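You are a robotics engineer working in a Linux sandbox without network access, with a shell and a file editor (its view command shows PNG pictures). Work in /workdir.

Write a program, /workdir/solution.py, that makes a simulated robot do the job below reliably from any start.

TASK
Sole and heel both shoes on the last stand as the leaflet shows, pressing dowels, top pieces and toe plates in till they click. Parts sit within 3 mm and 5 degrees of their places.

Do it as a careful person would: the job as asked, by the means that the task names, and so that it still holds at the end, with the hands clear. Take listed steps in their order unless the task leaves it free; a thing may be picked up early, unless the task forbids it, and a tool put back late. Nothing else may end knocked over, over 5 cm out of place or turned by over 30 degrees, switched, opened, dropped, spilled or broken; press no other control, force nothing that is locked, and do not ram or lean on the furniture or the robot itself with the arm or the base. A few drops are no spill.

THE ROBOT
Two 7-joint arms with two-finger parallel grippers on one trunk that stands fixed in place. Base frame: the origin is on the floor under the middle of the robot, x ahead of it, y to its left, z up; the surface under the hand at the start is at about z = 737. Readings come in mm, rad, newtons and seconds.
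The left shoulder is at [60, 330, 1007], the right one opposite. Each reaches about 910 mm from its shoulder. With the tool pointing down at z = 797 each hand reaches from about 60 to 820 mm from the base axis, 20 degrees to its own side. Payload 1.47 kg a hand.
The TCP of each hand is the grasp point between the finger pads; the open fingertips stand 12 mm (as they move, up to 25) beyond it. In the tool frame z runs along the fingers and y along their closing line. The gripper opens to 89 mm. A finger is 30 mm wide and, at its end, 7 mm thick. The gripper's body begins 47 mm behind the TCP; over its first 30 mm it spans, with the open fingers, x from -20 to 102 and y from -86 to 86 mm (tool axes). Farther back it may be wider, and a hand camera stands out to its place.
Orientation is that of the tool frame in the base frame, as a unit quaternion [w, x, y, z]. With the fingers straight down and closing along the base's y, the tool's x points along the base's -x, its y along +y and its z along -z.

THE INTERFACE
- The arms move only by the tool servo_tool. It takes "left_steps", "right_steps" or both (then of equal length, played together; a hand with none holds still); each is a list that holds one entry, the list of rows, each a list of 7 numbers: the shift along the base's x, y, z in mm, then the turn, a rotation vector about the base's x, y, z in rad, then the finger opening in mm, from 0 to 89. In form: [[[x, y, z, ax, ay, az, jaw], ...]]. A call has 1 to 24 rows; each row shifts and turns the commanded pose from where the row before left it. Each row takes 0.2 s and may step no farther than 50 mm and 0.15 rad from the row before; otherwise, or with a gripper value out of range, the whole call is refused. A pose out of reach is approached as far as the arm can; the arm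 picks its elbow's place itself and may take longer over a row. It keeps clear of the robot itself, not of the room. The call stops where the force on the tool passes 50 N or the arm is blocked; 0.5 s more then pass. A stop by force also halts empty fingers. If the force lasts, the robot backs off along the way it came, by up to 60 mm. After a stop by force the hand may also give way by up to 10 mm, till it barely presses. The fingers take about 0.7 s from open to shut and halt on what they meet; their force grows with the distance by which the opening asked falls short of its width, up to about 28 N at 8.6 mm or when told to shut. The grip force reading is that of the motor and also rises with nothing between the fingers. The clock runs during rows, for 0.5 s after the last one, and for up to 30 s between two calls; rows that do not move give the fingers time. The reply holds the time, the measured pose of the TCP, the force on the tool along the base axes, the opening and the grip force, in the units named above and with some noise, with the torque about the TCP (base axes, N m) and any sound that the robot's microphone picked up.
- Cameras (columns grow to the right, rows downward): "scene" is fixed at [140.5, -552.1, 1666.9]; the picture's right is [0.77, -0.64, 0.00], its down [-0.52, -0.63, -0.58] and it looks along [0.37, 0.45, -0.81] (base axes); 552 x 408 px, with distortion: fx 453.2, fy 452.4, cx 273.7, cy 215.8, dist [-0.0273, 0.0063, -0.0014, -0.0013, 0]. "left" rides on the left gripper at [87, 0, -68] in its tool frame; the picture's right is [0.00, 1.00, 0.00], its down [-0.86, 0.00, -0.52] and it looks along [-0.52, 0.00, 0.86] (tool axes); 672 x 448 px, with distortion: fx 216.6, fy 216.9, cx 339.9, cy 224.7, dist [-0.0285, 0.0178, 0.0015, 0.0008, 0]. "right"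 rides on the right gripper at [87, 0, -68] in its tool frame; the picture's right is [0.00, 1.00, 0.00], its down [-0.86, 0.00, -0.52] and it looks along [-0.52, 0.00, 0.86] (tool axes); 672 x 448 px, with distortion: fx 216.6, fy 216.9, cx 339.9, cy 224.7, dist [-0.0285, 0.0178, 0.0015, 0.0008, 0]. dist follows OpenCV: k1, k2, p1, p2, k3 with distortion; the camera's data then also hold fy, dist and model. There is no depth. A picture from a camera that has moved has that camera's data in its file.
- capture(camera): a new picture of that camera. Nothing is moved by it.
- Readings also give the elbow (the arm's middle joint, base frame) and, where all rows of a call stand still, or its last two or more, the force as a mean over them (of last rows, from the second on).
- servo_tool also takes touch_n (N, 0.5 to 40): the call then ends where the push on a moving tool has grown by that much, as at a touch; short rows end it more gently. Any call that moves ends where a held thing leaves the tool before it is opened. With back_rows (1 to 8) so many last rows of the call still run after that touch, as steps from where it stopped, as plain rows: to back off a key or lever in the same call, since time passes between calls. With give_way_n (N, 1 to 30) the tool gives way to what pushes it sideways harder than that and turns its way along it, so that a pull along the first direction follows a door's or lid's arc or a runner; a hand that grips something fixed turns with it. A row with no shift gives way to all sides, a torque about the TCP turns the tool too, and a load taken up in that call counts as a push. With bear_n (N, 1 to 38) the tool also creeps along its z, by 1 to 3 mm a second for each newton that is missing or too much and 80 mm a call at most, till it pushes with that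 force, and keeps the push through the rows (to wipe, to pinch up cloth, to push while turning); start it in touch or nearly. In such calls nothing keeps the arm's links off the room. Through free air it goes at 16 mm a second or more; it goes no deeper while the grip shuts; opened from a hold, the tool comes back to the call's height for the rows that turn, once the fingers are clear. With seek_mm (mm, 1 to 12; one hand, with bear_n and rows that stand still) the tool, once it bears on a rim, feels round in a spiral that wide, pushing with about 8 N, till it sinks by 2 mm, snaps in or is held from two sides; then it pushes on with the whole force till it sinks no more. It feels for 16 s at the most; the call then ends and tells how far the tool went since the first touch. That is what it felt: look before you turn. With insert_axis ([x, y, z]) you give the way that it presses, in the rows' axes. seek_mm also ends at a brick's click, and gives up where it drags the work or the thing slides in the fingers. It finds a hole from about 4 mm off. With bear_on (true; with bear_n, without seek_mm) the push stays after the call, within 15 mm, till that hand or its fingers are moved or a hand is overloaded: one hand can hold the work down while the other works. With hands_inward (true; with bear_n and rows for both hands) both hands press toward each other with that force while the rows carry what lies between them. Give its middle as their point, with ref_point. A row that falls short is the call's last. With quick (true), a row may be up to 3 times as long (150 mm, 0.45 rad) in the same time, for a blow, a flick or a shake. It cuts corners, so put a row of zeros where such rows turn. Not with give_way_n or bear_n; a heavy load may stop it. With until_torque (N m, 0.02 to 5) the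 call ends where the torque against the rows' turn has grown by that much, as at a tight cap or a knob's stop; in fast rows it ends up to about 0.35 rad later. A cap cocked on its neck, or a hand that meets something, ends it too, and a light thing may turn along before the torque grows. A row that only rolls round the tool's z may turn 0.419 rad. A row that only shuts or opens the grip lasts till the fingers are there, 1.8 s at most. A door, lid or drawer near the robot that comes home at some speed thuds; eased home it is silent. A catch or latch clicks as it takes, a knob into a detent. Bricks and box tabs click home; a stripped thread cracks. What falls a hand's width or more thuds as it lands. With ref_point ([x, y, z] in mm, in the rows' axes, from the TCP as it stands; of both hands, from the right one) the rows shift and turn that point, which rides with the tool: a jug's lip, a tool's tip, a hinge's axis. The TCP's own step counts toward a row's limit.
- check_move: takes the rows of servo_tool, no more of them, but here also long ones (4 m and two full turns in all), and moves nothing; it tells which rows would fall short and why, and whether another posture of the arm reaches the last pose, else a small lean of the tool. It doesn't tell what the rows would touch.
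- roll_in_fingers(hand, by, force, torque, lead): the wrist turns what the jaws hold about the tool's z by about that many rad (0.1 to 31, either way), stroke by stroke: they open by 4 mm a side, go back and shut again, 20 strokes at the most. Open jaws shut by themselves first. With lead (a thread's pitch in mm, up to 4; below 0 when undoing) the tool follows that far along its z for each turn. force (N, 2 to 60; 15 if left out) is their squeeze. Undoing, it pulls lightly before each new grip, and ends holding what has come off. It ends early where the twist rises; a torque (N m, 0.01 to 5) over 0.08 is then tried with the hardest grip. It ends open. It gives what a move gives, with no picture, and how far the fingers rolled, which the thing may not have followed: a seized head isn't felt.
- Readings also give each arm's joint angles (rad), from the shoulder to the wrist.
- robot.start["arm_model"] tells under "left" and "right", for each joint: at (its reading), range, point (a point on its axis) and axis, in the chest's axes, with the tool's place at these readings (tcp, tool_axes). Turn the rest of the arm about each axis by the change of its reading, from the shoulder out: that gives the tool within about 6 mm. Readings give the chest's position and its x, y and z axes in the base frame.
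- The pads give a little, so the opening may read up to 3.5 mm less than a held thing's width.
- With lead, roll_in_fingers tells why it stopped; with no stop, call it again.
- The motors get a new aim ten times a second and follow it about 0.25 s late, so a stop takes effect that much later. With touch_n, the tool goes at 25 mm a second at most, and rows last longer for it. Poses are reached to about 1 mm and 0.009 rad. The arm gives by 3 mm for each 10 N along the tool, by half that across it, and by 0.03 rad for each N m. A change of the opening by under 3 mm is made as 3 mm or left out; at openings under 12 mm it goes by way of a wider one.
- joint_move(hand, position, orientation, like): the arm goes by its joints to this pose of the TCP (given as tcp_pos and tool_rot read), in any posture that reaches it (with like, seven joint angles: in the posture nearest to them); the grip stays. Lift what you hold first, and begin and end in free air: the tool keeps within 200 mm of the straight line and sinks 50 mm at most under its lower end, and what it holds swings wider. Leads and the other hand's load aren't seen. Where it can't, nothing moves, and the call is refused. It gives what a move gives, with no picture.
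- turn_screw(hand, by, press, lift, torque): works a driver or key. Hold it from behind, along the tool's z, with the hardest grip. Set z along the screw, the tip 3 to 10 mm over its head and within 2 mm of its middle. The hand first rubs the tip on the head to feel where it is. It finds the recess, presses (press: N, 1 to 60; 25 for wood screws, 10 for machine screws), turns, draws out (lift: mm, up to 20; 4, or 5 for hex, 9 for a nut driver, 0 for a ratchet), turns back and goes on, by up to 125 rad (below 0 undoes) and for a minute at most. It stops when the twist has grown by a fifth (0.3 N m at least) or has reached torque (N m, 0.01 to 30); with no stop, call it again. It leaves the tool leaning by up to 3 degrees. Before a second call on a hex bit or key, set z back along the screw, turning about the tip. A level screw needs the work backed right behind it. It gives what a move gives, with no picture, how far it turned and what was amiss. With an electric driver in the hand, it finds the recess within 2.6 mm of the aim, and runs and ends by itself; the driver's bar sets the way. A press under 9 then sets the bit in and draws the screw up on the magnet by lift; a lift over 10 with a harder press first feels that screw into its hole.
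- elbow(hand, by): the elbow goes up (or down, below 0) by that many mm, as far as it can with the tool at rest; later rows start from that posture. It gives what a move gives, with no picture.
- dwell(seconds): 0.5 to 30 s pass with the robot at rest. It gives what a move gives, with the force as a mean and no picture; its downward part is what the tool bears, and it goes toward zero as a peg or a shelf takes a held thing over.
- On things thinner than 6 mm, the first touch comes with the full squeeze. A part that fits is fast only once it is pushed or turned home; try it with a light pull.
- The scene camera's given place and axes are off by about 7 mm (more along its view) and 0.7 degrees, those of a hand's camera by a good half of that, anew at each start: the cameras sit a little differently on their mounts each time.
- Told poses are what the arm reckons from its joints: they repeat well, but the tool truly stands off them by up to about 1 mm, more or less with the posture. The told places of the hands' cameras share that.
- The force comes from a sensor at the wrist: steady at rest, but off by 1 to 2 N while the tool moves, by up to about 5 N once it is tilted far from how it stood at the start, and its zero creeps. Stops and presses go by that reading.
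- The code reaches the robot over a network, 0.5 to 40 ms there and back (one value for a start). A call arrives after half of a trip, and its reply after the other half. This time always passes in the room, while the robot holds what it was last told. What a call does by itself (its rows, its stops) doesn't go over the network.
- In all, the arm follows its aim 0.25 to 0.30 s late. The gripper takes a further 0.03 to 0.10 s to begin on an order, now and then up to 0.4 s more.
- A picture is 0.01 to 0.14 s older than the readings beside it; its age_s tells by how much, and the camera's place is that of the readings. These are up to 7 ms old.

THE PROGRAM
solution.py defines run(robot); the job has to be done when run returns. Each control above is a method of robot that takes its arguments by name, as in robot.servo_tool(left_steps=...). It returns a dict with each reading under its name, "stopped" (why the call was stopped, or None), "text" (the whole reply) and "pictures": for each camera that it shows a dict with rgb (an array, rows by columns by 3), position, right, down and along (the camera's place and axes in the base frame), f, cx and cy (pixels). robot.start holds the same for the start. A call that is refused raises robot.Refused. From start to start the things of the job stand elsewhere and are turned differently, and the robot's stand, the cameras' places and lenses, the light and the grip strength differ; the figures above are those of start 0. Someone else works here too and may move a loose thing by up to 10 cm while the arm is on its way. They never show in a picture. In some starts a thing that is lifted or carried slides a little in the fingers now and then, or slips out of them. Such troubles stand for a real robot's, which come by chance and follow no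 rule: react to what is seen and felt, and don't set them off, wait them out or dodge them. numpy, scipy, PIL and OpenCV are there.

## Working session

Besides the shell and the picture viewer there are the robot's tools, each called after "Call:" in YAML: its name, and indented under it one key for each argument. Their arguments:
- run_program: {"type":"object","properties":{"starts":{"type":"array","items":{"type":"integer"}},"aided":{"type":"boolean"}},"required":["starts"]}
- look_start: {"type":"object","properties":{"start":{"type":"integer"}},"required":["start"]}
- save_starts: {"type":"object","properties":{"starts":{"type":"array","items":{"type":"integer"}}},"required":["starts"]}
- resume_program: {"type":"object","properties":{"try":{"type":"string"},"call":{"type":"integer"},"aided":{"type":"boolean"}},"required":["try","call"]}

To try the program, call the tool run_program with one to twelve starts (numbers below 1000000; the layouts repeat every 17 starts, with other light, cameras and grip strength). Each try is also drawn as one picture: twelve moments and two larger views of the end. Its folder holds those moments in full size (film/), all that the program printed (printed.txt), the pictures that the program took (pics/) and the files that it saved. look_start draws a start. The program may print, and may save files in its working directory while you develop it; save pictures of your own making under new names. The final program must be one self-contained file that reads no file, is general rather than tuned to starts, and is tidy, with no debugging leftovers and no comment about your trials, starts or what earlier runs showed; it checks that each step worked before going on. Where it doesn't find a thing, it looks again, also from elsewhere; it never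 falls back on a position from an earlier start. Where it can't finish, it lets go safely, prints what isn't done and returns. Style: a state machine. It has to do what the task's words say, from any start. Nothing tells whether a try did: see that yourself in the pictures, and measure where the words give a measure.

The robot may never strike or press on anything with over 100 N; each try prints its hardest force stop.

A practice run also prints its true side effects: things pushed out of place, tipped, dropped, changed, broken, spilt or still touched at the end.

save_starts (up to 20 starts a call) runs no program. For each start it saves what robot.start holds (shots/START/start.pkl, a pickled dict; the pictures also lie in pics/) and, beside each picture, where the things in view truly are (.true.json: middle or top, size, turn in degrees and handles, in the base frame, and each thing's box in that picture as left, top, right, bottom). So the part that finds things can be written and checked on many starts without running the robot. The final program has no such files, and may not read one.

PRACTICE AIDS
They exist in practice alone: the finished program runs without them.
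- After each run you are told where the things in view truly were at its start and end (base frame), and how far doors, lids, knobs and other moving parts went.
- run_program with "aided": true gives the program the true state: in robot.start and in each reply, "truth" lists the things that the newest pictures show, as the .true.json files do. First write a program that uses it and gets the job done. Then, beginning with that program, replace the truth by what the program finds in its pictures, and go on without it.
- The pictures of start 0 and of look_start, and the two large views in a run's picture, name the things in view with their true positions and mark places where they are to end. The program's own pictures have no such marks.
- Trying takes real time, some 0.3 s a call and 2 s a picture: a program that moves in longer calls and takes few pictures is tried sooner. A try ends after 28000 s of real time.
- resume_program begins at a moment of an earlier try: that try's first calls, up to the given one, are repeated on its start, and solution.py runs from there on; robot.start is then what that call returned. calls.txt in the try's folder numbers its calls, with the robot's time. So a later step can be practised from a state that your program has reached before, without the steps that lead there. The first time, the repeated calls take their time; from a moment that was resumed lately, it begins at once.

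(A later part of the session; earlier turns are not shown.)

Call:
run_program:
  starts: [19,20,21,26,29,32,33,34,35,39,40,45]

```text
start 19: the program ran to its end; ended at 1136 s after 587 calls; force stops 1, the hardest at 50 N; side effects: none; picture: runs/039_start19/film.png
truly, at the start (base frame, mm): steel shank middle [447.0, -523.0, 761.0], turned 8.0 degrees; cork filler middle [505.0, -451.0, 761.0], turned 8.0 degrees; leather sole middle [477.0, -266.0, 770.0], turned 8.0 degrees; dark heel lift middle [390.0, -379.0, 763.0], turned 8.0 degrees; pale heel lift middle [588.0, -351.0, 763.0], turned 8.0 degrees; dark heel lift middle [489.0, -365.0, 763.0], turned 8.0 degrees; steel shank middle [416.0, 408.0, 761.0], turned 10.0 degrees; cork filler middle [493.0, 358.0, 761.0], turned 10.0 degrees; leather sole middle [524.0, 174.0, 770.0], turned 10.0 degrees; dark heel lift middle [406.0, 254.0, 763.0], turned 10.0 degrees; pale heel lift middle [603.0, 289.0, 763.0], turned 10.0 degrees; dark heel lift middle [505.0, 272.0, 763.0], turned 10.0 degrees; heel dowel middle [538.0, -508.0, 771.0], turned 8.0 degrees; heel dowel middle [583.0, -502.0, 771.0], turned 8.0 degrees; rubber top piece middle [403.0, -466.0, 764.0], turned 8.0 degrees; toe plate middle [633.0, -524.0, 747.0], turned -65.0 degrees
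truly, at the end (base frame, mm): leather sole middle [501.0, -104.0, 876.0], turned 2.0 degrees; dark heel lift middle [413.0, -106.0, 886.0], turned 1.0 degrees; pale heel lift middle [413.0, -106.0, 880.0], turned 1.0 degrees; dark heel lift middle [413.0, -106.0, 874.0], turned 1.0 degrees; leather sole middle [498.0, 16.0, 876.0], turned 2.0 degrees; dark heel lift middle [411.0, 14.0, 886.0], turned 2.0 degrees; pale heel lift middle [410.0, 14.0, 880.0], turned 2.0 degrees; dark heel lift middle [410.0, 14.0, 874.0], turned 2.0 degrees; rubber top piece middle [413.0, -106.0, 893.0], turned 1.0 degrees; toe plate middle [610.0, -105.0, 882.0], turned 2.0 degrees; rubber top piece middle [410.0, 14.0, 893.0], turned 1.0 degrees; toe plate middle [606.0, 23.0, 882.0], turned 1.0 degrees; parts board middle [492.0, -373.0, 758.0], turned -82.0 degrees; parts board middle [505.0, 280.0, 758.0], turned -80.0 degrees; wax tin middle [382.0, -662.0, 755.0], turned -88.0 degrees; cream jar middle [424.0, -741.0, 766.0], turned -88.0 degrees

start 20: the program ran to its end; ended at 1080 s after 557 calls; force stops 1, the hardest at 50 N; side effects: none; picture: runs/039_start20/film.png
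truly, at the start (base frame, mm): steel shank middle [497.0, -411.0, 757.0], turned 8.0 degrees; cork filler middle [555.0, -340.0, 757.0], turned 8.0 degrees; leather sole middle [527.0, -155.0, 766.0], turned 8.0 degrees; dark heel lift middle [441.0, -268.0, 759.0], turned 8.0 degrees; pale heel lift middle [639.0, -240.0, 759.0], turned 8.0 degrees; dark heel lift middle [540.0, -254.0, 759.0], turned 8.0 degrees; steel shank middle [419.0, 462.0, 757.0], turned 20.0 degrees; cork filler middle [504.0, 426.0, 757.0], turned 20.0 degrees; leather sole middle [567.0, 250.0, 766.0], turned 20.0 degrees; dark heel lift middle [437.0, 309.0, 759.0], turned 20.0 degrees; pale heel lift middle [625.0, 378.0, 759.0], turned 20.0 degrees; dark heel lift middle [531.0, 343.0, 759.0], turned 20.0 degrees; heel dowel middle [589.0, -397.0, 767.0], turned 8.0 degrees; heel dowel middle [633.0, -390.0, 767.0], turned 8.0 degrees; rubber top piece middle [453.0, -355.0, 760.0], turned 8.0 degrees; toe plate middle [444.0, -495.0, 746.0], turned 111.0 degrees
truly, at the end (base frame, mm): leather sole middle [510.0, -35.0, 872.0], turned 7.0 degrees; pale heel lift middle [423.0, -45.0, 876.0], turned 7.0 degrees; dark heel lift middle [423.0, -45.0, 870.0], turned 7.0 degrees; leather sole middle [497.0, 84.0, 872.0], turned 7.0 degrees; dark heel lift middle [409.0, 74.0, 882.0], turned 6.0 degrees; pale heel lift middle [410.0, 74.0, 876.0], turned 6.0 degrees; dark heel lift middle [409.0, 74.0, 870.0], turned 7.0 degrees; rubber top piece middle [423.0, -45.0, 889.0], turned 7.0 degrees; toe plate middle [619.0, -26.0, 878.0], turned 7.0 degrees; rubber top piece middle [409.0, 74.0, 889.0], turned 7.0 degrees; toe plate middle [604.0, 101.0, 878.0], turned 8.0 degrees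; wax tin middle [441.0, -602.0, 751.0], turned -83.0 degrees; parts board middle [529.0, 351.0, 754.0], turned -70.0 degrees; cream jar middle [490.0, -677.0, 762.0], turned -83.0 degrees; parts board middle [542.0, -262.0, 754.0], turned -82.0 degrees; dauber middle [447.0, -737.0, 777.0], turned -83.0 degrees

start 21: the program ran to its end; ended at 1032 s after 532 calls; force stops 1, the hardest at 56 N; side effects: none; picture: runs/039_start21/film.png
truly, at the start (base frame, mm): steel shank middle [409.0, -442.0, 763.0], turned -7.0 degrees; cork filler middle [484.0, -387.0, 763.0], turned -7.0 degrees; leather sole middle [503.0, -201.0, 771.0], turned -7.0 degrees; dark heel lift middle [391.0, -289.0, 764.0], turned -7.0 degrees; pale heel lift middle [590.0, -312.0, 764.0], turned -7.0 degrees; dark heel lift middle [490.0, -301.0, 764.0], turned -7.0 degrees; steel shank middle [511.0, 400.0, 763.0], turned -18.0 degrees; cork filler middle [556.0, 320.0, 763.0], turned -18.0 degrees; leather sole middle [497.0, 142.0, 771.0], turned -18.0 degrees; dark heel lift middle [431.0, 268.0, 764.0], turned -18.0 degrees; pale heel lift middle [621.0, 208.0, 764.0], turned -18.0 degrees; dark heel lift middle [526.0, 238.0, 764.0], turned -18.0 degrees; heel dowel middle [501.0, -451.0, 772.0], turned -7.0 degrees; heel dowel middle [546.0, -456.0, 772.0], turned -7.0 degrees; rubber top piece middle [381.0, -376.0, 765.0], turned -7.0 degrees; toe plate middle [423.0, -528.0, 751.0], turned -116.0 degrees
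truly, at the end (base frame, mm): leather sole middle [506.0, -86.0, 877.0], turned 2.0 degrees; dark heel lift middle [418.0, -88.0, 887.0], turned 2.0 degrees; pale heel lift middle [418.0, -88.0, 881.0], turned 2.0 degrees; dark heel lift middle [418.0, -88.0, 875.0], turned 2.0 degrees; leather sole middle [503.0, 34.0, 877.0], turned 1.0 degrees; dark heel lift middle [415.0, 32.0, 887.0], turned 2.0 degrees; pale heel lift middle [415.0, 32.0, 881.0], turned 2.0 degrees; dark heel lift middle [415.0, 32.0, 875.0], turned 2.0 degrees; rubber top piece middle [418.0, -88.0, 895.0], turned 1.0 degrees; toe plate middle [614.0, -86.0, 883.0], turned 1.0 degrees; rubber top piece middle [415.0, 32.0, 895.0], turned 2.0 degrees; toe plate middle [611.0, 42.0, 883.0], turned 1.0 degrees; parts board middle [491.0, -309.0, 759.0], turned -97.0 degrees; wax tin middle [386.0, -644.0, 756.0], turned -88.0 degrees; parts board middle [530.0, 245.0, 759.0], turned -108.0 degrees; cream jar middle [428.0, -723.0, 767.0], turned -88.0 degrees

start 26: the program ran to its end; ended at 1095 s after 578 calls; force stops 1, the hardest at 60 N; side effects: none; picture: runs/039_start26/film.png
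truly, at the start (base frame, mm): steel shank middle [457.0, -362.0, 759.0], turned -7.0 degrees; cork filler middle [532.0, -308.0, 759.0], turned -7.0 degrees; leather sole middle [553.0, -122.0, 767.0], turned -7.0 degrees; dark heel lift middle [440.0, -209.0, 760.0], turned -7.0 degrees; pale heel lift middle [638.0, -234.0, 760.0], turned -7.0 degrees; dark heel lift middle [539.0, -221.0, 760.0], turned -7.0 degrees; steel shank middle [675.0, 456.0, 759.0], turned -23.0 degrees; cork filler middle [712.0, 372.0, 759.0], turned -23.0 degrees; leather sole middle [637.0, 201.0, 767.0], turned -23.0 degrees; dark heel lift middle [583.0, 332.0, 760.0], turned -23.0 degrees; pale heel lift middle [767.0, 254.0, 760.0], turned -23.0 degrees; dark heel lift middle [675.0, 293.0, 760.0], turned -23.0 degrees; heel dowel middle [549.0, -372.0, 768.0], turned -7.0 degrees; heel dowel middle [594.0, -377.0, 768.0], turned -7.0 degrees; rubber top piece middle [429.0, -296.0, 761.0], turned -7.0 degrees; toe plate middle [546.0, -466.0, 747.0], turned -5.0 degrees
truly, at the end (base frame, mm): leather sole middle [570.0, -17.0, 873.0], turned -5.0 degrees; dark heel lift middle [483.0, -10.0, 883.0], turned -4.0 degrees; pale heel lift middle [483.0, -10.0, 877.0], turned -4.0 degrees; dark heel lift middle [483.0, -10.0, 871.0], turned -5.0 degrees; leather sole middle [580.0, 103.0, 873.0], turned -5.0 degrees; dark heel lift middle [492.0, 109.0, 883.0], turned -4.0 degrees; pale heel lift middle [492.0, 110.0, 877.0], turned -4.0 degrees; dark heel lift middle [492.0, 110.0, 871.0], turned -5.0 degrees; rubber top piece middle [483.0, -10.0, 891.0], turned -4.0 degrees; toe plate middle [678.0, -29.0, 879.0], turned -4.0 degrees; rubber top piece middle [492.0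, 110.0, 891.0], turned -5.0 degrees; toe plate middle [689.0, 98.0, 879.0], turned -5.0 degrees; wax tin middle [391.0, -559.0, 752.0], turned -95.0 degrees; cream jar middle [425.0, -642.0, 763.0], turned -95.0 degrees; dauber middle [370.0, -693.0, 778.0], turned -95.0 degrees; parts board middle [539.0, -229.0, 755.0], turned -97.0 degrees

start 29: the program ran to its end; ended at 1091 s after 576 calls; force stops 2, the hardest at 64 N; side effects: none; picture: runs/039_start29/film.png
truly, at the start (base frame, mm): steel shank middle [358.0, -574.0, 764.0], turned -2.0 degrees; cork filler middle [428.0, -514.0, 764.0], turned -2.0 degrees; leather sole middle [434.0, -327.0, 772.0], turned -2.0 degrees; dark heel lift middle [328.0, -423.0, 765.0], turned -2.0 degrees; pale heel lift middle [528.0, -431.0, 765.0], turned -2.0 degrees; dark heel lift middle [428.0, -427.0, 765.0], turned -2.0 degrees; steel shank middle [474.0, 323.0, 764.0], turned -6.0 degrees; cork filler middle [534.0, 253.0, 764.0], turned -6.0 degrees; leather sole middle [512.0, 68.0, 772.0], turned -6.0 degrees; dark heel lift middle [422.0, 178.0, 765.0], turned -6.0 degrees; pale heel lift middle [621.0, 157.0, 765.0], turned -6.0 degrees; dark heel lift middle [521.0, 168.0, 765.0], turned -6.0 degrees; heel dowel middle [451.0, -576.0, 773.0], turned -2.0 degrees; heel dowel middle [496.0, -578.0, 773.0], turned -2.0 degrees; rubber top piece middle [325.0, -511.0, 766.0], turned -2.0 degrees; toe plate middle [474.0, -635.0, 752.0], turned -30.0 degrees
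truly, at the end (base frame, mm): leather sole middle [479.0, -179.0, 878.0], turned -4.0 degrees; dark heel lift middle [391.0, -173.0, 888.0], turned -4.0 degrees; pale heel lift middle [391.0, -173.0, 882.0], turned -4.0 degrees; dark heel lift middle [391.0, -173.0, 876.0], turned -3.0 degrees; leather sole middle [486.0, -60.0, 878.0], turned -4.0 degrees; dark heel lift middle [399.0, -54.0, 888.0], turned -4.0 degrees; pale heel lift middle [399.0, -54.0, 882.0], turned -4.0 degrees; dark heel lift middle [399.0, -54.0, 876.0], turned -4.0 degrees; rubber top piece middle [391.0, -173.0, 896.0], turned -5.0 degrees; toe plate middle [587.0, -190.0, 884.0], turned -3.0 degrees; rubber top piece middle [399.0, -53.0, 896.0], turned -4.0 degrees; toe plate middle [595.0, -62.0, 884.0], turned -5.0 degrees; parts board middle [429.0, -435.0, 760.0], turned -92.0 degrees; leaflet middle [722.0, -445.0, 877.0], turned -100.0 degrees; wax tin middle [308.0, -724.0, 757.0], turned -94.0 degrees; parts board middle [523.0, 175.0, 760.0], turned -96.0 degrees

start 32: the program ran to its end; ended at 2594 s after 1359 calls; force stops 0; side effects: shoe dowel0 left on the floor; picture: runs/039_start32/film.png
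truly, at the start (base frame, mm): steel shank middle [401.0, -321.0, 762.0], turned 0.0 degrees; cork filler middle [469.0, -258.0, 762.0], turned 0.0 degrees; leather sole middle [468.0, -71.0, 770.0], turned 0.0 degrees; dark heel lift middle [366.0, -170.0, 763.0], turned 0.0 degrees; pale heel lift middle [566.0, -172.0, 763.0], turned 0.0 degrees; dark heel lift middle [466.0, -171.0, 763.0], turned 0.0 degrees; steel shank middle [458.0, 524.0, 762.0], turned 0.0 degrees; cork filler middle [526.0, 461.0, 762.0], turned 0.0 degrees; leather sole middle [525.0, 274.0, 770.0], turned 0.0 degrees; dark heel lift middle [423.0, 374.0, 763.0], turned 0.0 degrees; pale heel lift middle [623.0, 375.0, 763.0], turned 0.0 degrees; dark heel lift middle [523.0, 374.0, 763.0], turned 0.0 degrees; heel dowel middle [494.0, -319.0, 771.0], turned 0.0 degrees; heel dowel middle [539.0, -320.0, 771.0], turned 0.0 degrees; rubber top piece middle [366.0, -258.0, 764.0], turned 0.0 degrees; toe plate middle [286.0, -101.0, 750.0], turned -155.0 degrees
truly, at the end (base frame, mm): steel shank middle [462.0, 35.0, 871.0], turned -1.0 degrees; cork filler middle [538.0, 35.0, 879.0], turned 0.0 degrees; leather sole middle [468.0, -71.0, 770.0], turned 0.0 degrees; dark heel lift middle [366.0, -170.0, 763.0], turned 0.0 degrees; pale heel lift middle [566.0, -172.0, 763.0], turned 0.0 degrees; dark heel lift middle [466.0, -171.0, 763.0], turned 0.0 degrees; steel shank middle [463.0, 156.0, 871.0], turned 1.0 degrees; cork filler middle [538.0, 155.0, 879.0], turned -1.0 degrees; leather sole middle [525.0, 274.0, 770.0], turned 0.0 degrees; dark heel lift middle [423.0, 374.0, 763.0], turned 0.0 degrees; heel dowel middle [375.0, 36.0, 873.0], turned 59.0 degrees; rubber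 top piece middle [366.0, -258.0, 764.0], turned 0.0 degrees; toe plate middle [286.0, -101.0, 750.0], turned -155.0 degrees; heel dowel middle [406.0, 36.0, 873.0], turned -24.0 degrees; heel dowel middle [377.0, 156.0, 873.0], turned -61.0 degrees; rubber top piece middle [422.0, 462.0, 764.0], turned 0.0 degrees

start 33: the program ran to its end; ended at 1071 s after 570 calls; force stops 1, the hardest at 50 N; side effects: none; picture: runs/039_start33/film.png
truly, at the start (base frame, mm): steel shank middle [377.0, -506.0, 767.0], turned -1.0 degrees; cork filler middle [446.0, -445.0, 767.0], turned -1.0 degrees; leather sole middle [448.0, -258.0, 775.0], turned -1.0 degrees; dark heel lift middle [345.0, -356.0, 768.0], turned -1.0 degrees; pale heel lift middle [545.0, -361.0, 768.0], turned -1.0 degrees; dark heel lift middle [445.0, -358.0, 768.0], turned -1.0 degrees; steel shank middle [484.0, 384.0, 767.0], turned -12.0 degrees; cork filler middle [537.0, 309.0, 767.0], turned -12.0 degrees; leather sole middle [628.0, -34.0, 753.0], turned -16.0 degrees; dark heel lift middle [419.0, 245.0, 768.0], turned -12.0 degrees; pale heel lift middle [615.0, 205.0, 768.0], turned -12.0 degrees; dark heel lift middle [517.0, 225.0, 768.0], turned -12.0 degrees; heel dowel middle [470.0, -507.0, 776.0], turned -1.0 degrees; heel dowel middle [515.0, -508.0, 776.0], turned -1.0 degrees; rubber top piece middle [343.0, -444.0, 770.0], turned -1.0 degrees; toe plate middle [329.0, -582.0, 755.0], turned -113.0 degrees
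truly, at the end (base frame, mm): leather sole middle [447.0, -142.0, 881.0], turned -1.0 degrees; dark heel lift middle [360.0, -141.0, 891.0], turned 0.0 degrees; pale heel lift middle [359.0, -141.0, 885.0], turned 0.0 degrees; dark heel lift middle [359.0, -141.0, 879.0], turned -1.0 degrees; leather sole middle [449.0, -23.0, 881.0], turned -1.0 degrees; dark heel lift middle [361.0, -22.0, 891.0], turned -1.0 degrees; pale heel lift middle [361.0, -22.0, 885.0], turned -1.0 degrees; dark heel lift middle [361.0, -22.0, 879.0], turned -1.0 degrees; rubber top piece middle [359.0, -141.0, 899.0], turned 0.0 degrees; toe plate middle [556.0, -148.0, 888.0], turned 0.0 degrees; rubber top piece middle [361.0, -21.0, 899.0], turned -1.0 degrees; toe plate middle [557.0, -20.0, 888.0], turned -1.0 degrees; parts board middle [446.0, -366.0, 764.0], turned -91.0 degrees; wax tin middle [306.0, -696.0, 761.0], turned -91.0 degrees; parts board middle [519.0, 232.0, 764.0], turned -102.0 degrees; leaflet middle [721.0, -409.0, 880.0], turned -91.0 degrees

start 34: the program ran to its end; ended at 1190 s after 598 calls; force stops 3, the hardest at 62 N; side effects: none; picture: runs/039_start34/film.png
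truly, at the start (base frame, mm): steel shank middle [380.0, -386.0, 752.0], turned -3.0 degrees; cork filler middle [451.0, -327.0, 752.0], turned -3.0 degrees; leather sole middle [459.0, -140.0, 760.0], turned -3.0 degrees; dark heel lift middle [353.0, -235.0, 753.0], turned -3.0 degrees; pale heel lift middle [552.0, -246.0, 753.0], turned -3.0 degrees; dark heel lift middle [452.0, -240.0, 753.0], turned -3.0 degrees; steel shank middle [492.0, 453.0, 752.0], turned -5.0 degrees; cork filler middle [553.0, 384.0, 752.0], turned -5.0 degrees; leather sole middle [708.0, 157.0, 752.0], turned 176.0 degrees; dark heel lift middle [442.0, 307.0, 753.0], turned -5.0 degrees; pale heel lift middle [641.0, 289.0, 753.0], turned -5.0 degrees; dark heel lift middle [542.0, 298.0, 753.0], turned -5.0 degrees; heel dowel middle [472.0, -390.0, 761.0], turned -3.0 degrees; heel dowel middle [517.0, -392.0, 761.0], turned -3.0 degrees; rubber top piece middle [347.0, -322.0, 754.0], turned -3.0 degrees; toe plate middle [605.0, -420.0, 737.0], turned -34.0 degrees
truly, at the end (base frame, mm): leather sole middle [495.0, -25.0, 866.0], turned -4.0 degrees; dark heel lift middle [407.0, -19.0, 876.0], turned -4.0 degrees; pale heel lift middle [407.0, -20.0, 870.0], turned -4.0 degrees; dark heel lift middle [407.0, -19.0, 864.0], turned -4.0 degrees; leather sole middle [503.0, 93.0, 866.0], turned -4.0 degrees; dark heel lift middle [416.0, 100.0, 876.0], turned -4.0 degrees; rubber top piece middle [407.0, -20.0, 884.0], turned -4.0 degrees; toe plate middle [612.0, 90.0, 872.0], turned -5.0 degrees; rubber top piece middle [415.0, 100.0, 884.0], turned -4.0 degrees; toe plate middle [603.0, -37.0, 872.0], turned -4.0 degrees; wax tin middle [322.0, -570.0, 746.0],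 turned -94.0 degrees; cream jar middle [356.0, -653.0, 756.0], turned -94.0 degrees; parts board middle [454.0, -249.0, 749.0], turned -93.0 degrees; parts board middle [544.0, 306.0, 749.0], turned -95.0 degrees; dauber middle [303.0, -704.0, 771.0], turned -94.0 degrees; orange flannel middle [523.0, -672.0, 747.0], its own corners [[552.0, -684.0, 733.0], [516.0, -770.0, 733.0], [575.0, -753.0, 737.0], [446.0, -640.0, 733.0]], 31% lying open

start 35: the program ran to its end; ended at 1912 s after 870 calls; force stops 1, the hardest at 55 N; side effects: none; picture: runs/039_start35/film.png
truly, at the start (base frame, mm): steel shank middle [345.0, -327.0, 752.0], turned 2.0 degrees; cork filler middle [410.0, -261.0, 752.0], turned 2.0 degrees; leather sole middle [402.0, -75.0, 760.0], turned 2.0 degrees; dark heel lift middle [304.0, -178.0, 753.0], turned 2.0 degrees; pale heel lift middle [504.0, -172.0, 753.0], turned 2.0 degrees; dark heel lift middle [404.0, -175.0, 753.0], turned 2.0 degrees; steel shank middle [390.0, 509.0, 752.0], turned 4.0 degrees; cork filler middle [461.0, 451.0, 752.0], turned 4.0 degrees; leather sole middle [668.0, 162.0, 738.0], turned 52.0 degrees; dark heel lift middle [364.0, 357.0, 753.0], turned 4.0 degrees; pale heel lift middle [563.0, 371.0, 753.0], turned 4.0 degrees; dark heel lift middle [464.0, 364.0, 753.0], turned 4.0 degrees; heel dowel middle [437.0, -322.0, 761.0], turned 2.0 degrees; heel dowel middle [482.0, -320.0, 761.0], turned 2.0 degrees; rubber top piece middle [307.0, -266.0, 755.0], turned 2.0 degrees; toe plate middle [361.0, -417.0, 740.0], turned -152.0 degrees
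truly, at the end (base frame, mm): leather sole middle [422.0, 26.0, 866.0], turned 3.0 degrees; dark heel lift middle [328.0, 143.0, 876.0], turned 3.0 degrees; pale heel lift middle [334.0, 22.0, 870.0], turned 3.0 degrees; dark heel lift middle [334.0, 22.0, 864.0], turned 4.0 degrees; leather sole middle [416.0, 146.0, 866.0], turned 3.0 degrees; dark heel lift middle [334.0, 22.0, 876.0], turned 3.0 degrees; pale heel lift middle [328.0, 143.0, 870.0], turned 3.0 degrees; dark heel lift middle [328.0, 143.0, 864.0], turned 3.0 degrees; rubber top piece middle [334.0, 22.0, 884.0], turned 3.0 degrees; toe plate middle [524.0, 156.0, 873.0], turned 4.0 degrees; rubber top piece middle [328.0, 142.0, 884.0], turned 3.0 degrees; toe plate middle [530.0, 28.0, 873.0], turned 2.0 degrees; wax tin middle [315.0, -534.0, 746.0], turned -87.0 degrees; parts board middle [464.0, 371.0, 749.0], turned -86.0 degrees; cream jar middle [359.0, -612.0, 756.0], turned -87.0 degrees; dauber middle [312.0, -670.0, 771.0], turned -87.0 degrees

start 39: the program ran to its end; ended at 1157 s after 519 calls; force stops 1, the hardest at 50 N; side effects: none; picture: runs/039_start39/film.png
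truly, at the start (base frame, mm): steel shank middle [484.0, -445.0, 768.0], turned 5.0 degrees; cork filler middle [545.0, -377.0, 768.0], turned 5.0 degrees; leather sole middle [527.0, -190.0, 776.0], turned 5.0 degrees; dark heel lift middle [435.0, -299.0, 769.0], turned 5.0 degrees; pale heel lift middle [634.0, -281.0, 769.0], turned 5.0 degrees; dark heel lift middle [534.0, -290.0, 769.0], turned 5.0 degrees; steel shank middle [564.0, 448.0, 768.0], turned -10.0 degrees; cork filler middle [619.0, 374.0, 768.0], turned -10.0 degrees; leather sole middle [749.0, 155.0, 769.0], turned -179.0 degrees; dark heel lift middle [502.0, 307.0, 769.0], turned -10.0 degrees; pale heel lift middle [699.0, 271.0, 769.0], turned -10.0 degrees; dark heel lift middle [600.0, 289.0, 769.0], turned -10.0 degrees; heel dowel middle [576.0, -435.0, 777.0], turned 5.0 degrees; heel dowel middle [621.0, -431.0, 777.0], turned 5.0 degrees; rubber top piece middle [442.0, -387.0, 771.0], turned 5.0 degrees; toe plate middle [543.0, -504.0, 756.0], turned 148.0 degrees
truly, at the end (base frame, mm): cork filler middle [616.0, -80.0, 885.0], turned -1.0 degrees; leather sole middle [530.0, -161.0, 772.0], turned -4.0 degrees; dark heel lift middle [435.0, -299.0, 769.0], turned 5.0 degrees; pale heel lift middle [634.0, -281.0, 769.0], turned 5.0 degrees; dark heel lift middle [534.0, -290.0, 769.0], turned 5.0 degrees; leather sole middle [558.0, 40.0, 882.0], turned 0.0 degrees; dark heel lift middle [502.0, 307.0, 769.0], turned -10.0 degrees; pale heel lift middle [699.0, 271.0, 769.0], turned -10.0 degrees; dark heel lift middle [600.0, 289.0, 769.0], turned -10.0 degrees; rubber top piece middle [442.0, -387.0, 771.0], turned 5.0 degrees; toe plate middle [543.0, -504.0,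 756.0], turned 148.0 degrees; rubber top piece middle [518.0, 393.0, 771.0], turned -10.0 degrees; toe plate middle [521.0, 87.0, 768.0], turned -27.0 degrees; wax tin middle [419.0, -634.0, 762.0], turned -90.0 degrees; parts board middle [536.0, -298.0, 765.0], turned -85.0 degrees; cream jar middle [459.0, -714.0, 772.0], turned -90.0 degrees

start 40: the program ran to its end; ended at 2076 s after 854 calls; force stops 1, the hardest at 55 N; side effects: none; picture: runs/039_start40/film.png
truly, at the start (base frame, mm): steel shank middle [598.0, -314.0, 770.0], turned 1.0 degrees; cork filler middle [664.0, -249.0, 770.0], turned 1.0 degrees; leather sole middle [657.0, -62.0, 778.0], turned 1.0 degrees; dark heel lift middle [558.0, -165.0, 771.0], turned 1.0 degrees; pale heel lift middle [758.0, -160.0, 771.0], turned 1.0 degrees; dark heel lift middle [658.0, -162.0, 771.0], turned 1.0 degrees; steel shank middle [531.0, 532.0, 770.0], turned 9.0 degrees; cork filler middle [608.0, 481.0, 770.0], turned 9.0 degrees; leather sole middle [636.0, 296.0, 778.0], turned 9.0 degrees; dark heel lift middle [520.0, 379.0, 771.0], turned 9.0 degrees; pale heel lift middle [717.0, 411.0, 771.0], turned 9.0 degrees; dark heel lift middle [619.0, 395.0, 771.0], turned 9.0 degrees; heel dowel middle [690.0, -310.0, 779.0], turned 1.0 degrees; heel dowel middle [735.0, -309.0, 779.0], turned 1.0 degrees; rubber top piece middle [560.0, -253.0, 772.0], turned 1.0 degrees; toe plate middle [818.0, 100.0, 758.0], turned 81.0 degrees
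truly, at the end (base frame, mm): leather sole middle [651.0, 56.0, 884.0], turned 6.0 degrees; dark heel lift middle [564.0, 48.0, 894.0], turned 5.0 degrees; pale heel lift middle [564.0, 47.0, 888.0], turned 6.0 degrees; dark heel lift middle [552.0, 167.0, 894.0], turned 4.0 degrees; leather sole middle [640.0, 173.0, 884.0], turned 4.0 degrees; dark heel lift middle [564.0, 47.0, 882.0], turned 6.0 degrees; pale heel lift middle [552.0, 167.0, 888.0], turned 4.0 degrees; dark heel lift middle [552.0, 167.0, 882.0], turned 4.0 degrees; rubber top piece middle [564.0, 47.0, 902.0], turned 6.0 degrees; toe plate middle [750.0, 134.0, 757.0], turned -114.0 degrees; rubber top piece middle [552.0, 167.0, 902.0], turned 3.0 degrees; toe plate middle [760.0, 62.0, 890.0], turned 6.0 degrees; wax tin middle [569.0, -510.0, 763.0], turned -85.0 degrees; parts board middle [619.0, 403.0, 766.0], turned -81.0 degrees; dauber middle [572.0, -645.0, 789.0], turned -85.0 degrees; cream jar middle [617.0, -586.0, 774.0], turned -85.0 degrees

start 45: the program ran to its end; ended at 1063 s after 552 calls; force stops 2, the hardest at 50 N; side effects: none; picture: runs/039_start45/film.png
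truly, at the start (base frame, mm): steel shank middle [347.0, -461.0, 761.0], turned -2.0 degrees; cork filler middle [416.0, -400.0, 761.0], turned -2.0 degrees; leather sole middle [419.0, -213.0, 769.0], turned -2.0 degrees; dark heel lift middle [315.0, -310.0, 762.0], turned -2.0 degrees; pale heel lift middle [515.0, -316.0, 762.0], turned -2.0 degrees; dark heel lift middle [415.0, -313.0, 762.0], turned -2.0 degrees; steel shank middle [537.0, 383.0, 761.0], turned -11.0 degrees; cork filler middle [591.0, 309.0, 761.0], turned -11.0 degrees; leather sole middle [553.0, 126.0, 769.0], turned -11.0 degrees; dark heel lift middle [473.0, 243.0, 762.0], turned -11.0 degrees; pale heel lift middle [669.0, 205.0, 762.0], turned -11.0 degrees; dark heel lift middle [571.0, 224.0, 762.0], turned -11.0 degrees; heel dowel middle [439.0, -462.0, 770.0], turned -2.0 degrees; heel dowel middle [484.0, -463.0, 770.0], turned -2.0 degrees; rubber top piece middle [312.0, -398.0, 763.0], turned -2.0 degrees; toe plate middle [580.0, -249.0, 749.0], turned 140.0 degrees
truly, at the end (base frame, mm): leather sole middle [439.0, -93.0, 875.0], turned -3.0 degrees; pale heel lift middle [351.0, -88.0, 879.0], turned -3.0 degrees; dark heel lift middle [351.0, -88.0, 873.0], turned -3.0 degrees; leather sole middle [446.0, 27.0, 875.0], turned -3.0 degrees; dark heel lift middle [351.0, -88.0, 885.0], turned -4.0 degrees; rubber top piece middle [351.0, -88.0, 893.0], turned -3.0 degrees; toe plate middle [547.0, -104.0, 881.0], turned -4.0 degrees; toe plate middle [555.0, 24.0, 881.0], turned -3.0 degrees; parts board middle [416.0, -321.0, 758.0], turned -92.0 degrees; wax tin middle [272.0, -639.0, 755.0], turned -93.0 degrees; cream jar middle [307.0, -722.0, 765.0],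 turned -93.0 degrees; leaflet middle [711.0, -384.0, 874.0], turned -95.0 degrees; parts board middle [573.0, 232.0, 758.0], turned -101.0 degrees; orange flannel middle [474.0, -739.0, 756.0], its own corners [[503.0, -751.0, 742.0], [468.0, -837.0, 742.0], [527.0, -819.0, 746.0], [396.0, -708.0, 742.0]], 31% lying open; dauber middle [254.0, -773.0, 780.0], turned -93.0 degrees
```

```bash
cd /workdir; cp -r src src_v7; ./sm.py 039 500
```

```text
# 039_start19 L2 calls 587 pics 100 real 1334 steps 20
  2 cork filler L #85: | slid [-0.0 0.5 -2.1] [0.4 -0.1 -0.1] | sh 2.9 | seen 0.91 [0.1 0.1 -0.9] [0.0 -0.0 0.4] | before -0.2
  11 dark lift L #307: | tight | sh -0.0 | seen 0.86 [-0.2 0.1 -0.2] [-0.0 -0.0 0.0] | before 0.3
  17 top piece R #446: | slid [0.2 -2.7 -3.7] [-1.4 -0.1 0.3] | sh 0.4 | seen 0.84 [1.0 -1.5 1.0] [0.1 -0.1 0.8] | before 3.3 | pressed 0 48 2.5 | seen 0.91 [-0.4 0.7 2.5] [-0.3 -0.1 -0.2] | before 3.1 | pressed 0 48 2.0 | seen 0.95 [-0.0 0.7 2.5] [-0.0 -0.0 0.4] | before 3.3 | pressed 0 48 2.7 | Setback: the top piece does not go home | sh 2.6 | seen 0.95 [-0.3 0.2 1.6] [-0.1 0.1 -1.5] | before 1.5 | pressed 1 26 -0.3
  18 toe plate R #524: | HOLD r 133 40 (0, 0, -32, 0) | sh 2.4 | seen 0.96 [0.6 0.1 2.9] [-0.0 0.0 0.2] | before 1.5 | pressed 1 26 0.0
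  19 toe plate L #555: | tight | sh 2.0 | seen 0.96 [0.3 0.3 1.6] [-0.0 0.0 0.3] | before 1.8 | pressed 1 26 -0.6
# 039_start20 L3 calls 557 pics 96 real 1172 steps 20
  11 dark lift L #333: | tight | sh 0.4 | seen 0.83 [0.1 0.5 -0.4] [-0.0 0.0 0.1] | before 0.1
  19 toe plate L #516: | tight | sh 1.5 | seen 0.91 [0.2 0.5 2.6] [-0.1 0.1 0.8] | before 1.1 | pressed 1 38 -0.7
# 039_start21 L4 calls 532 pics 92 real 1149 steps 20
  4 dowel R #141: | wiggle 8.7 | seek 7.5 | sh 3.9 | before 6.6 | pressed 1 38 -0.2
  9 sole R #261: | tight | sh 1.4 | seen 0.94 [-0.0 -0.0 0.4] [-0.0 0.1 -0.1] | before 0.7
  11 dark lift L #309: | tight | slid [-0.0 0.5 -1.5] [1.2 0.4 0.2] | sh -0.6 | seen 0.85 [-0.3 0.0 -0.7] [-0.0 0.1 0.0] | before 0.4
# 039_start26 L9 calls 578 pics 99 real 1222 steps 20
  1 shank L #73: | Setback: the shank is not where it was | SEARCH | sh 3.4 | seen 0.92 [0.2 -0.5 0.8] [0.0 0.1 -0.0] | before -0.1
  9 sole R #281: | HOLD r 93 54 (0, 0, 8, 4) | tight | sh 1.2 | seen 0.96 [0.0 -1.1 0.4] [-0.0 0.1 -0.4] | before 0.5
  11 dark lift L #333: | tight | sh 0.7 | seen 0.88 [-0.2 -0.0 -0.0] [0.0 0.0 0.1] | before 0.5
  18 toe plate R #496: | SEARCHx2 | sh 1.9 | seen 0.93 [0.3 0.8 2.4] [-0.0 0.0 0.3] | before 1.5 | pressed 1 26 -0.0
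# 039_start29 L12 calls 576 pics 94 real 1208 steps 20
  0 shank R #0: | tight | sh 4.4 | seen 0.93 [-1.5 -0.8 -0.9] [0.0 0.0 0.1] | before -0.1
  17 top piece R #443: | slid [0.0 2.5 -3.3] [2.1 -0.0 -0.2] | sh 0.9 | seen 0.7 [0.5 0.7 1.3] [-0.0 -0.2 -1.5] | before 3.5 | pressed 1 26 -0.6
  18 toe plate R #483: | SEARCH | tight | tight | drawn 1.7 | sh 1.7 | seen 0.93 [-0.1 0.0 2.9] [0.0 0.0 0.3] | before 1.7 | pressed 1 38 0.2
# 039_start32 L15 calls 1359 pics 256 real 2311 steps 7
  4 dowel R #149: | wiggle 8.9 | seek 8.2 | sh 6.7 | before 10.1 | THUD | pressed 0 26 -27.3 | Setback: the dowel does not go home | SEARCHx35 | wiggle 9.3 | sh 6.4 | before 6.4 | pressed 1 38 -1.4
  5 dowel R #556: | SEARCHx34 | sh 5.2 | before 5.6 | pressed 1 26 -0.8
  6 dowel L #924: | SEARCHx35 | sh 5.1 | before 6.2 | pressed 1 26 -0.7
  7 dowel L #1274: | SEARCHx2 | SEARCH
# 039_start33 L16 calls 570 pics 96 real 1223 steps 20
  8 sole L #252: | tight | sh 0.7 | seen 0.92 [0.4 -0.1 0.2] [-0.0 0.2 -0.2] | before 0.6
  13 pale lift R #369: | slid [-0.2 0.0 -4.1] [-0.5 0.1 0.0] | sh -0.2 | seen 0.94 [0.1 0.2 0.3] [-0.2 -0.0 0.0] | before 0.7
  19 toe plate L #522: | THUD | Setback: the held thing left the tool; the commanded pose is now the m | SEARCH | sh 2.2 | seen 0.9 [0.3 0.1 2.1] [0.0 -0.0 0.0] | before 1.4 | pressed 1 26 -0.1
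# 039_start34 L0 calls 598 pics 105 real 1295 steps 20
  2 cork filler L #102: | THUD | Setback: the held thing left the tool; the commanded pose is now the m | SEARCH | sh 5.1 | seen 0.83 [-0.3 -0.0 -1.1] [-0.0 -0.0 -0.4] | before -0.1
  11 dark lift L #334: | tight | sh 0.4 | seen 0.89 [-0.0 -0.0 -0.] [0.0 0.0 0.0] | before 0.4
  12 pale lift L #355: | SEARCH | tight | sh 0.8 | seen 0.91 [0.1 -0.3 0.3] [0.1 -0.0 -0.3] | before 0.2
  19 toe plate L #538: | HOLD r 96 40 (0, 0, 0, 0) via set down | Setback: the toe plate is not where it was | SEARCH | HOLD r 155 40 (0, 0, -56, 0) | sh 2.0 | seen 0.85 [0.4 0.7 2.6] [-0.0 0.0 -0.9] | before 1.4 | pressed 1 26 -1.1
# 039_start35 L1 calls 870 pics 154 real 2478 steps 20
  9 sole R #266: | HOLD r 124 54 (0, 0, 16, 7) | tight | wiggle 8.0 | sh 2.1 | seen 0.94 [-0.4 -2.5 -0.2] [-0.0 -0.1 -1.1] | before 0.8
  11 dark lift L #315: | tight | sh 0.5 | seen 0.88 [-0.0 0.2 -0.1] [0.1 -0.0 -0.1] | before 0.4
  18 toe plate R #475: | Setback: the fingers do not get round the part | HOLD r 93 21 (0, 180, 8, 0) | Setback: the grip has missed | SEARCH | Setback: the fingers do not get round the part | Setback: the fingers do not get round the part | HOLD l 154 21 (0, 0, -56, 0) | slid [-0.1 -1.3 -0.5] [0.7 0.0 0.0] | drawn 6.8 | wiggle 6.8 | sh 2.8 | seen 0.95 [0.0 0.6 2.5] [-0. -0.0 -0.7] | before 1.9 | pressed 1 26 -0.5
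  19 toe plate L #544: | HOLD l 237 40 (0, 0, 0, 0) via set down | tight | tight | tight | SEARCH | HOLD l 43 40 (0, 0, 0, 0) via set down | SEARCH | HOLD l 39 40 (0, 0, 0, 0) via set down | SEARCH | HOLD l 44 40 (0, 0, 0, 0) via set down | SEARCH | HOLD l 38 40 (0, 0, 0, 0) via set down | SEARCH | HOLD l 41 40 (0, 0, 0, 0) via set down | SEARCH | HOLD l 42 40 (0, 0, 0, 0) via set down | SEARCH | HOLD l 40 40 (0, 0, 0, 0) via set down | SEARCH | HOLD l 42 40 (0, 0, 0, 0) via set down | SEARCH | HOLD 
# 039_start39 L5 calls 519 pics 110 real 1204 steps 9
  9 sole R #279: | THUD | Setback: the held thing left the tool; the commanded pose is now the m | SEARCH | Setback: there is no way to take the sole | SEARCH | Setback: there is no way to take the sole | SEARCH | Setback: there is no way to take the sole | SEARCHx2 | Setback: there is no way to take the sole | SEARCHx4 | Setback: there is no way to take the sole | SEARCHx2 | Setback: there is no way to take the sole | SEARCHx5 | HOLD l 244 53 (0, 0, -56, 4) | tight | Setback: the fingers do not get
# 039_start40 L6 calls 854 pics 189 real 2364 steps 19
  9 sole R #257: | Setback: the grip has missed | SEARCH | sh -0.0 | seen 0.91 [-0.2 -0.1 -0.5] [-0.0 0.1 -0.0] | before 0.1
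  16 top piece L #435: | slid [0.2 -2.5 -3.0] [2.8 0.5 -0.2] | sh 0.0 | seen 0.72 [-0.5 -1.1 2.5] [0.1 -0.2 -1.6] | before 3.4 | pressed 0 48 2.7 | seen 0.76 [0.0 -0.3 1.6] [0.3 -0.2 -2.] | before 2.6 | pressed 1 26 -0.4
  18 toe plate R #498: | HOLD l 146 40 (0, 0, -24, 0) | Setback: the toe plate is not where it was | SEARCH | HOLD l 129 40 (0, 0, -16, 0) | sh 2.3 | seen 0.92 [0.3 -0.6 2.9] [-0. -0.0 0.0] | before 1.5 | pressed 1 26 -0.1
  19 toe plate L #539: | HOLD l 208 40 (0, 0, 0, 0) via set down | tight | tight | Setback: the held thing left the tool; the commanded pose is now the m | SEARCH | Setback: there is no way to take the toe plate | SEARCH | Setback: there is no way to take the toe plate | SEARCH | Setback: there is no way to take the toe plate | SEARCHx12 | Setback: there is no way to take the toe plate | SEARCH | Setback: there is no way to take the toe plate | SEARCHx3 | Setback: there is no way to take the toe plat
# 039_start45 L11 calls 552 pics 92 real 1216 steps 20
  8 sole L #230: | HOLD l 100 53 (0, 0, 0, 0) | tight | tight | sh 0.9 | seen 0.93 [0.0 0.7 0.1] [0.0 0.1 0.2] | before 0.2
  11 dark lift L #295: | tight | sh 0.5 | seen 0.86 [-0.0 -0.1 -0.0] [-0.0 0.0 0.0] | before 0.2
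  17 top piece R #448: | HOLD r 93 64 (0, 0, 16, 0) | slid [-0.0 1.9 -2.0] [0.2 -0.2 -1.6] | sh 1.3 | seen 0.81 [0. 0.1 0.7] [-0.0 -0.1 1.3] | before 1.1 | pressed 1 38 -1.5
```

```bash
cd /workdir && cat lg.py; ./lg.py 039/32 'plan \[4\]' 'search' 230 | head -60
```

```text
#!/usr/bin/env python3
# lg.py run/start 'from regex' 'to regex' [width] : compact slice of a log
import sys,re,glob
d=(glob.glob('/workdir/runs/'+sys.argv[1].replace('/','_start')) or glob.glob(f'/workdir/runs/{sys.argv[1]}*'))[0]
on=False; w=int(sys.argv[4]) if len(sys.argv)>4 else 190
for l in open(d+'/log.txt'):
    if on and re.search(sys.argv[3],l): break
    if not on and re.search(sys.argv[2],l): on=True
    if not on: continue
    if not (len(sys.argv)>5 and 'q' in sys.argv[5]): l=re.sub(r' q567 \[[^]]*\]','',l)
    l=re.sub(r"'stops so far': '[^']*',? ?",'',l)
    l=re.sub(r"'stopped in row[^']*': (\"[^\"]*\"|'[^']*'),? ?",'',l)
    l=re.sub(r'stopped in row (\d+) \(\w+ hand\): the force on the tool changed by as m\w*',r'TOUCH\1',l)
    l=re.sub(r'stopped in row (\d+) \(\w+ hand\):',r'STOP\1',l)
    l=re.sub(r"\{'touch_n': (\d+)\}",r'T\1',l); l=l.replace('{}','').replace('np.float64','')
    l=re.sub(r'Grip\(at=.*?width=([\d.]+).*?\)',r'w\1',l)
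    l=re.sub(r'\s+',' ',l).replace('[ ','[').replace(' ]',']').replace(', ',' ').strip()
    if l.startswith('view'): continue
    print(l[:w])
== plan [4] dowel right call 149 real 331
== approach [4] dowel right call 149 real 382
plan right cost 66 w8.0 (False 0 0 0) pick [493.96 -318.82 799.03] yaw 1.6 tilt 180.0 put [376.01 36.32 907.92] yaw 59.6 tilt 180.0
#150 t278 r 24 [-87.1 -407.04 0.] j21 -> [449.0 -375.3 918.1] F [-0.1 -0.5 0.5] o 20.7 g 0.1 E-5/24/352
#151 t280 r 5 [0. 0. -64.27] j21 -> [449.6 -375.8 854.3] F [-0.1 -0.4 0.3] o 20.7 g 0.0 E-2/10/329
fit dowel v[31] q0.91 s0.62 [493.58 -319.19 770.03] yaw 1.5 tilt 0.1 d [-0.38 -0.37 0.08] [0.06 -0.05 -0.1]
#153 t282 r 7 [43.94 56.54 -25.19] j21 -> [493.9 -318.5 828.5] F [-0.1 -0.5 0.3] o 20.7 g 0.1 E2/10/365
fit dowel v[31 32] q0.93 s0.66 [493.82 -319.47 770.74] yaw 1.7 tilt 0.5 d [0.23 -0.28 0.71] [0.35 0.23 0.25]
fit dowel v[31 32] q0.94 s0.66 [493.83 -319.51 770.73] yaw 2.0 tilt 0.0 d [0.01 -0.04 -0.01] [0.02 -0. 0.25]
== grasp [4] dowel right call 154 real 395
#155 t284 r 8 [0.07 -0.72 -28.94] j21 T5 -> [493.7 -319.4 800.1] F [-0.1 -0.5 0.3] o 20.7 g 0.2 E4/17/361
#156 t286 r 5 [0. 0. 0.] j0 -> [493.6 -319.5 800.1] F [-0.1 -0.5 0.3] o 8.1 g 28.5 E4/17/361
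#157 t288 r 5 [-0.23 0.02 30.3] j0 -> [493.1 -319.0 830.2] F [0.0 -0.4 0.3] o 8.1 g 27.5 E2/9/365
== carry [4] dowel right call 157 real 400
#158 t292 r 21 [-117.17 355.21 101.01] j0 -> [375.1 36.8 931.8] F [-0.1 -0.5 0.1] o 8.1 g 27.9 E-1/3/443
== align [4] dowel right call 158 real 405
fit shoes v[33] q0.96 s0.71 [375.63 36.44 866.07] yaw -0.2 tilt 0.1 d [-0.38 0.31 0.37] [0.12 -0.08 0.11]
== insert [4] dowel right call 159 real 406
#160 t294 r 5 [0.07 -0.3 -13.62] j0 T6 -> [374.9 36.5 918.5] F [0.0 -0.3 0.3] o 8.1 g 28.1 E-1/3/438
#161 t295 r 3 [0.37 -0.14 -0.33] j0 T6 -> [375.4 36.0 918.7] F [-0.2 -0.3 0.3] o 8.1 g 28.0 E-1/3/438
#162 t296 r 3 [0.07 0.16 -0.45] j0 T6 -> [376.0 36.7 917.9] F [0.0 -0.4 0.4] o 8.1 g 28.1 E-1/3/438
#163 t298 r 3 [-0.29 -0.26 0.03] j0 T6 -> [375.9 35.9 917.9] F [0.0 -0.2 0.3] o 8.1 g 27.9 E-1/3/436
#164 t299 r 3 [-0.23 0.22 0.03] j0 T6 -> [375.3 36.5 917.9] F [-0.1 -0.4 0.3] o 8.1 g 27.9 E-1/3/436
#165 t301 r 8 [0. 0. -7.5] j0 T4 -> [375.4 36.2 912.5] F [-0.7 -1.4 3.8] o 8.1 g 28.4 E-1/3/434
#166 t303 r 6 [0. 0. -11.] j0 T8 -> [376.4 38.0 910.5] F [1.6 2.1 0.9] o 8.1 g 27.8 E-1/3/432 TOUCH6
#167 t304 r 6 [-0.89 -1.74 -11.06] j0 T8 -> [376.1 37.5 911.3] F [1.4 1.5 0.9] o 8.1 g 27.6 E-1/4/435 TOUCH5
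>>> wiggle 8.9
#168 t307 r 10 [0. 0. 0.] j0 {'bear_n': 11 'give_way_n': 1} -> [377.0 38.4 909.7] F [-0.5 -0.3 12.2] o 8.1 g 27.5 E-1/5/439
#169 t309 r 10 [0. 0. 0.] j0 {'bear_n': 1 'give_way_n': 1} -> [376.6 37.6 910.6] F [-0.6 -1.1 0.9] o 8.1 g 28.2 E-1/4/438
>>> seek 8.2
#170 t326 r 3 [0. 0. 0.] j0 {'bear_n': 10 'seek_mm': 2} -> [377.3 38.5 908.8] F [-1.4 3.4 6.0] o 7.6 g 27.9 E-1/5/436 {'the right tool went since the first touch': [0.0 -0.2 -1.9]}
#171 t329 r 10 [0. 0. 0.] j0 {'bear_n': 1 'give_way_n': 1} -> [377.0 38.8 909.1] F [-0.3 0.8 1.0] o 7.6 g 27.8 E-1/5/437
>>> short dowel 6.7
== release [4] dowel right call 171 real 442
#172 t331 r 4 [0. 0. 0.] j21 -> [377.2 38.3 908.7] F [0.0 -0.3 0.4] o 20.7 g 0.0 E-1/5/437
#173 t332 r 5 [0.16 0.19 32.7] j21 -> [377.2 38.8 942.3] F [0.0 -0.2 0.4] o 20.7 g 0.1 E-1/4/449
== press [4] dowel right call 173 real 445
#174 t334 r 5 [-1.64 -2.47 -10.76] j0 -> [375.7 36.2 931.1] F [0.0 -0.1 0.6] o 0.0 g 21.9 E-1/3/442
#175 t335 r 10 [-0.11 0.11 -19.65] j0 T4 -> [376.2 36.9 927.6] F [0.0 -0.1 1.2] o 0.0 g 22.6 E-1/4/440 TOUCH5
>>> before 10.1
#176 t338 r 10 [0. 0. 0.] j0 {'bear_n': 14 'give_way_n': 1} -> [380.1 41.4 924.8] F [2.0 2.1 12.4] o 0.0 g 22.5 E-1/4/437
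#177 t340 r 10 [0. 0. 0.] j0 {'bear_n': 26 'give_way_n': 1} -> [379.0 39.6 890.2] F [0.3 -0.3 22.3] o 0.0 g 22.9 E-2/6/431 {'heard': 'thud thud'}
>>> pressed 0 26 -27.3
#178 t341 r 2 [4.25 4.92 32.2] j0 -> [379.3 40.1 908.0] F [0.1 -0.4 0.5] o 0.0 g 22.5 E-1/6/440
>>> Setback: the dowel does not go home
== recover [4] dowel right call 178 real 452
== find [4] dowel right call 178 real 452
```

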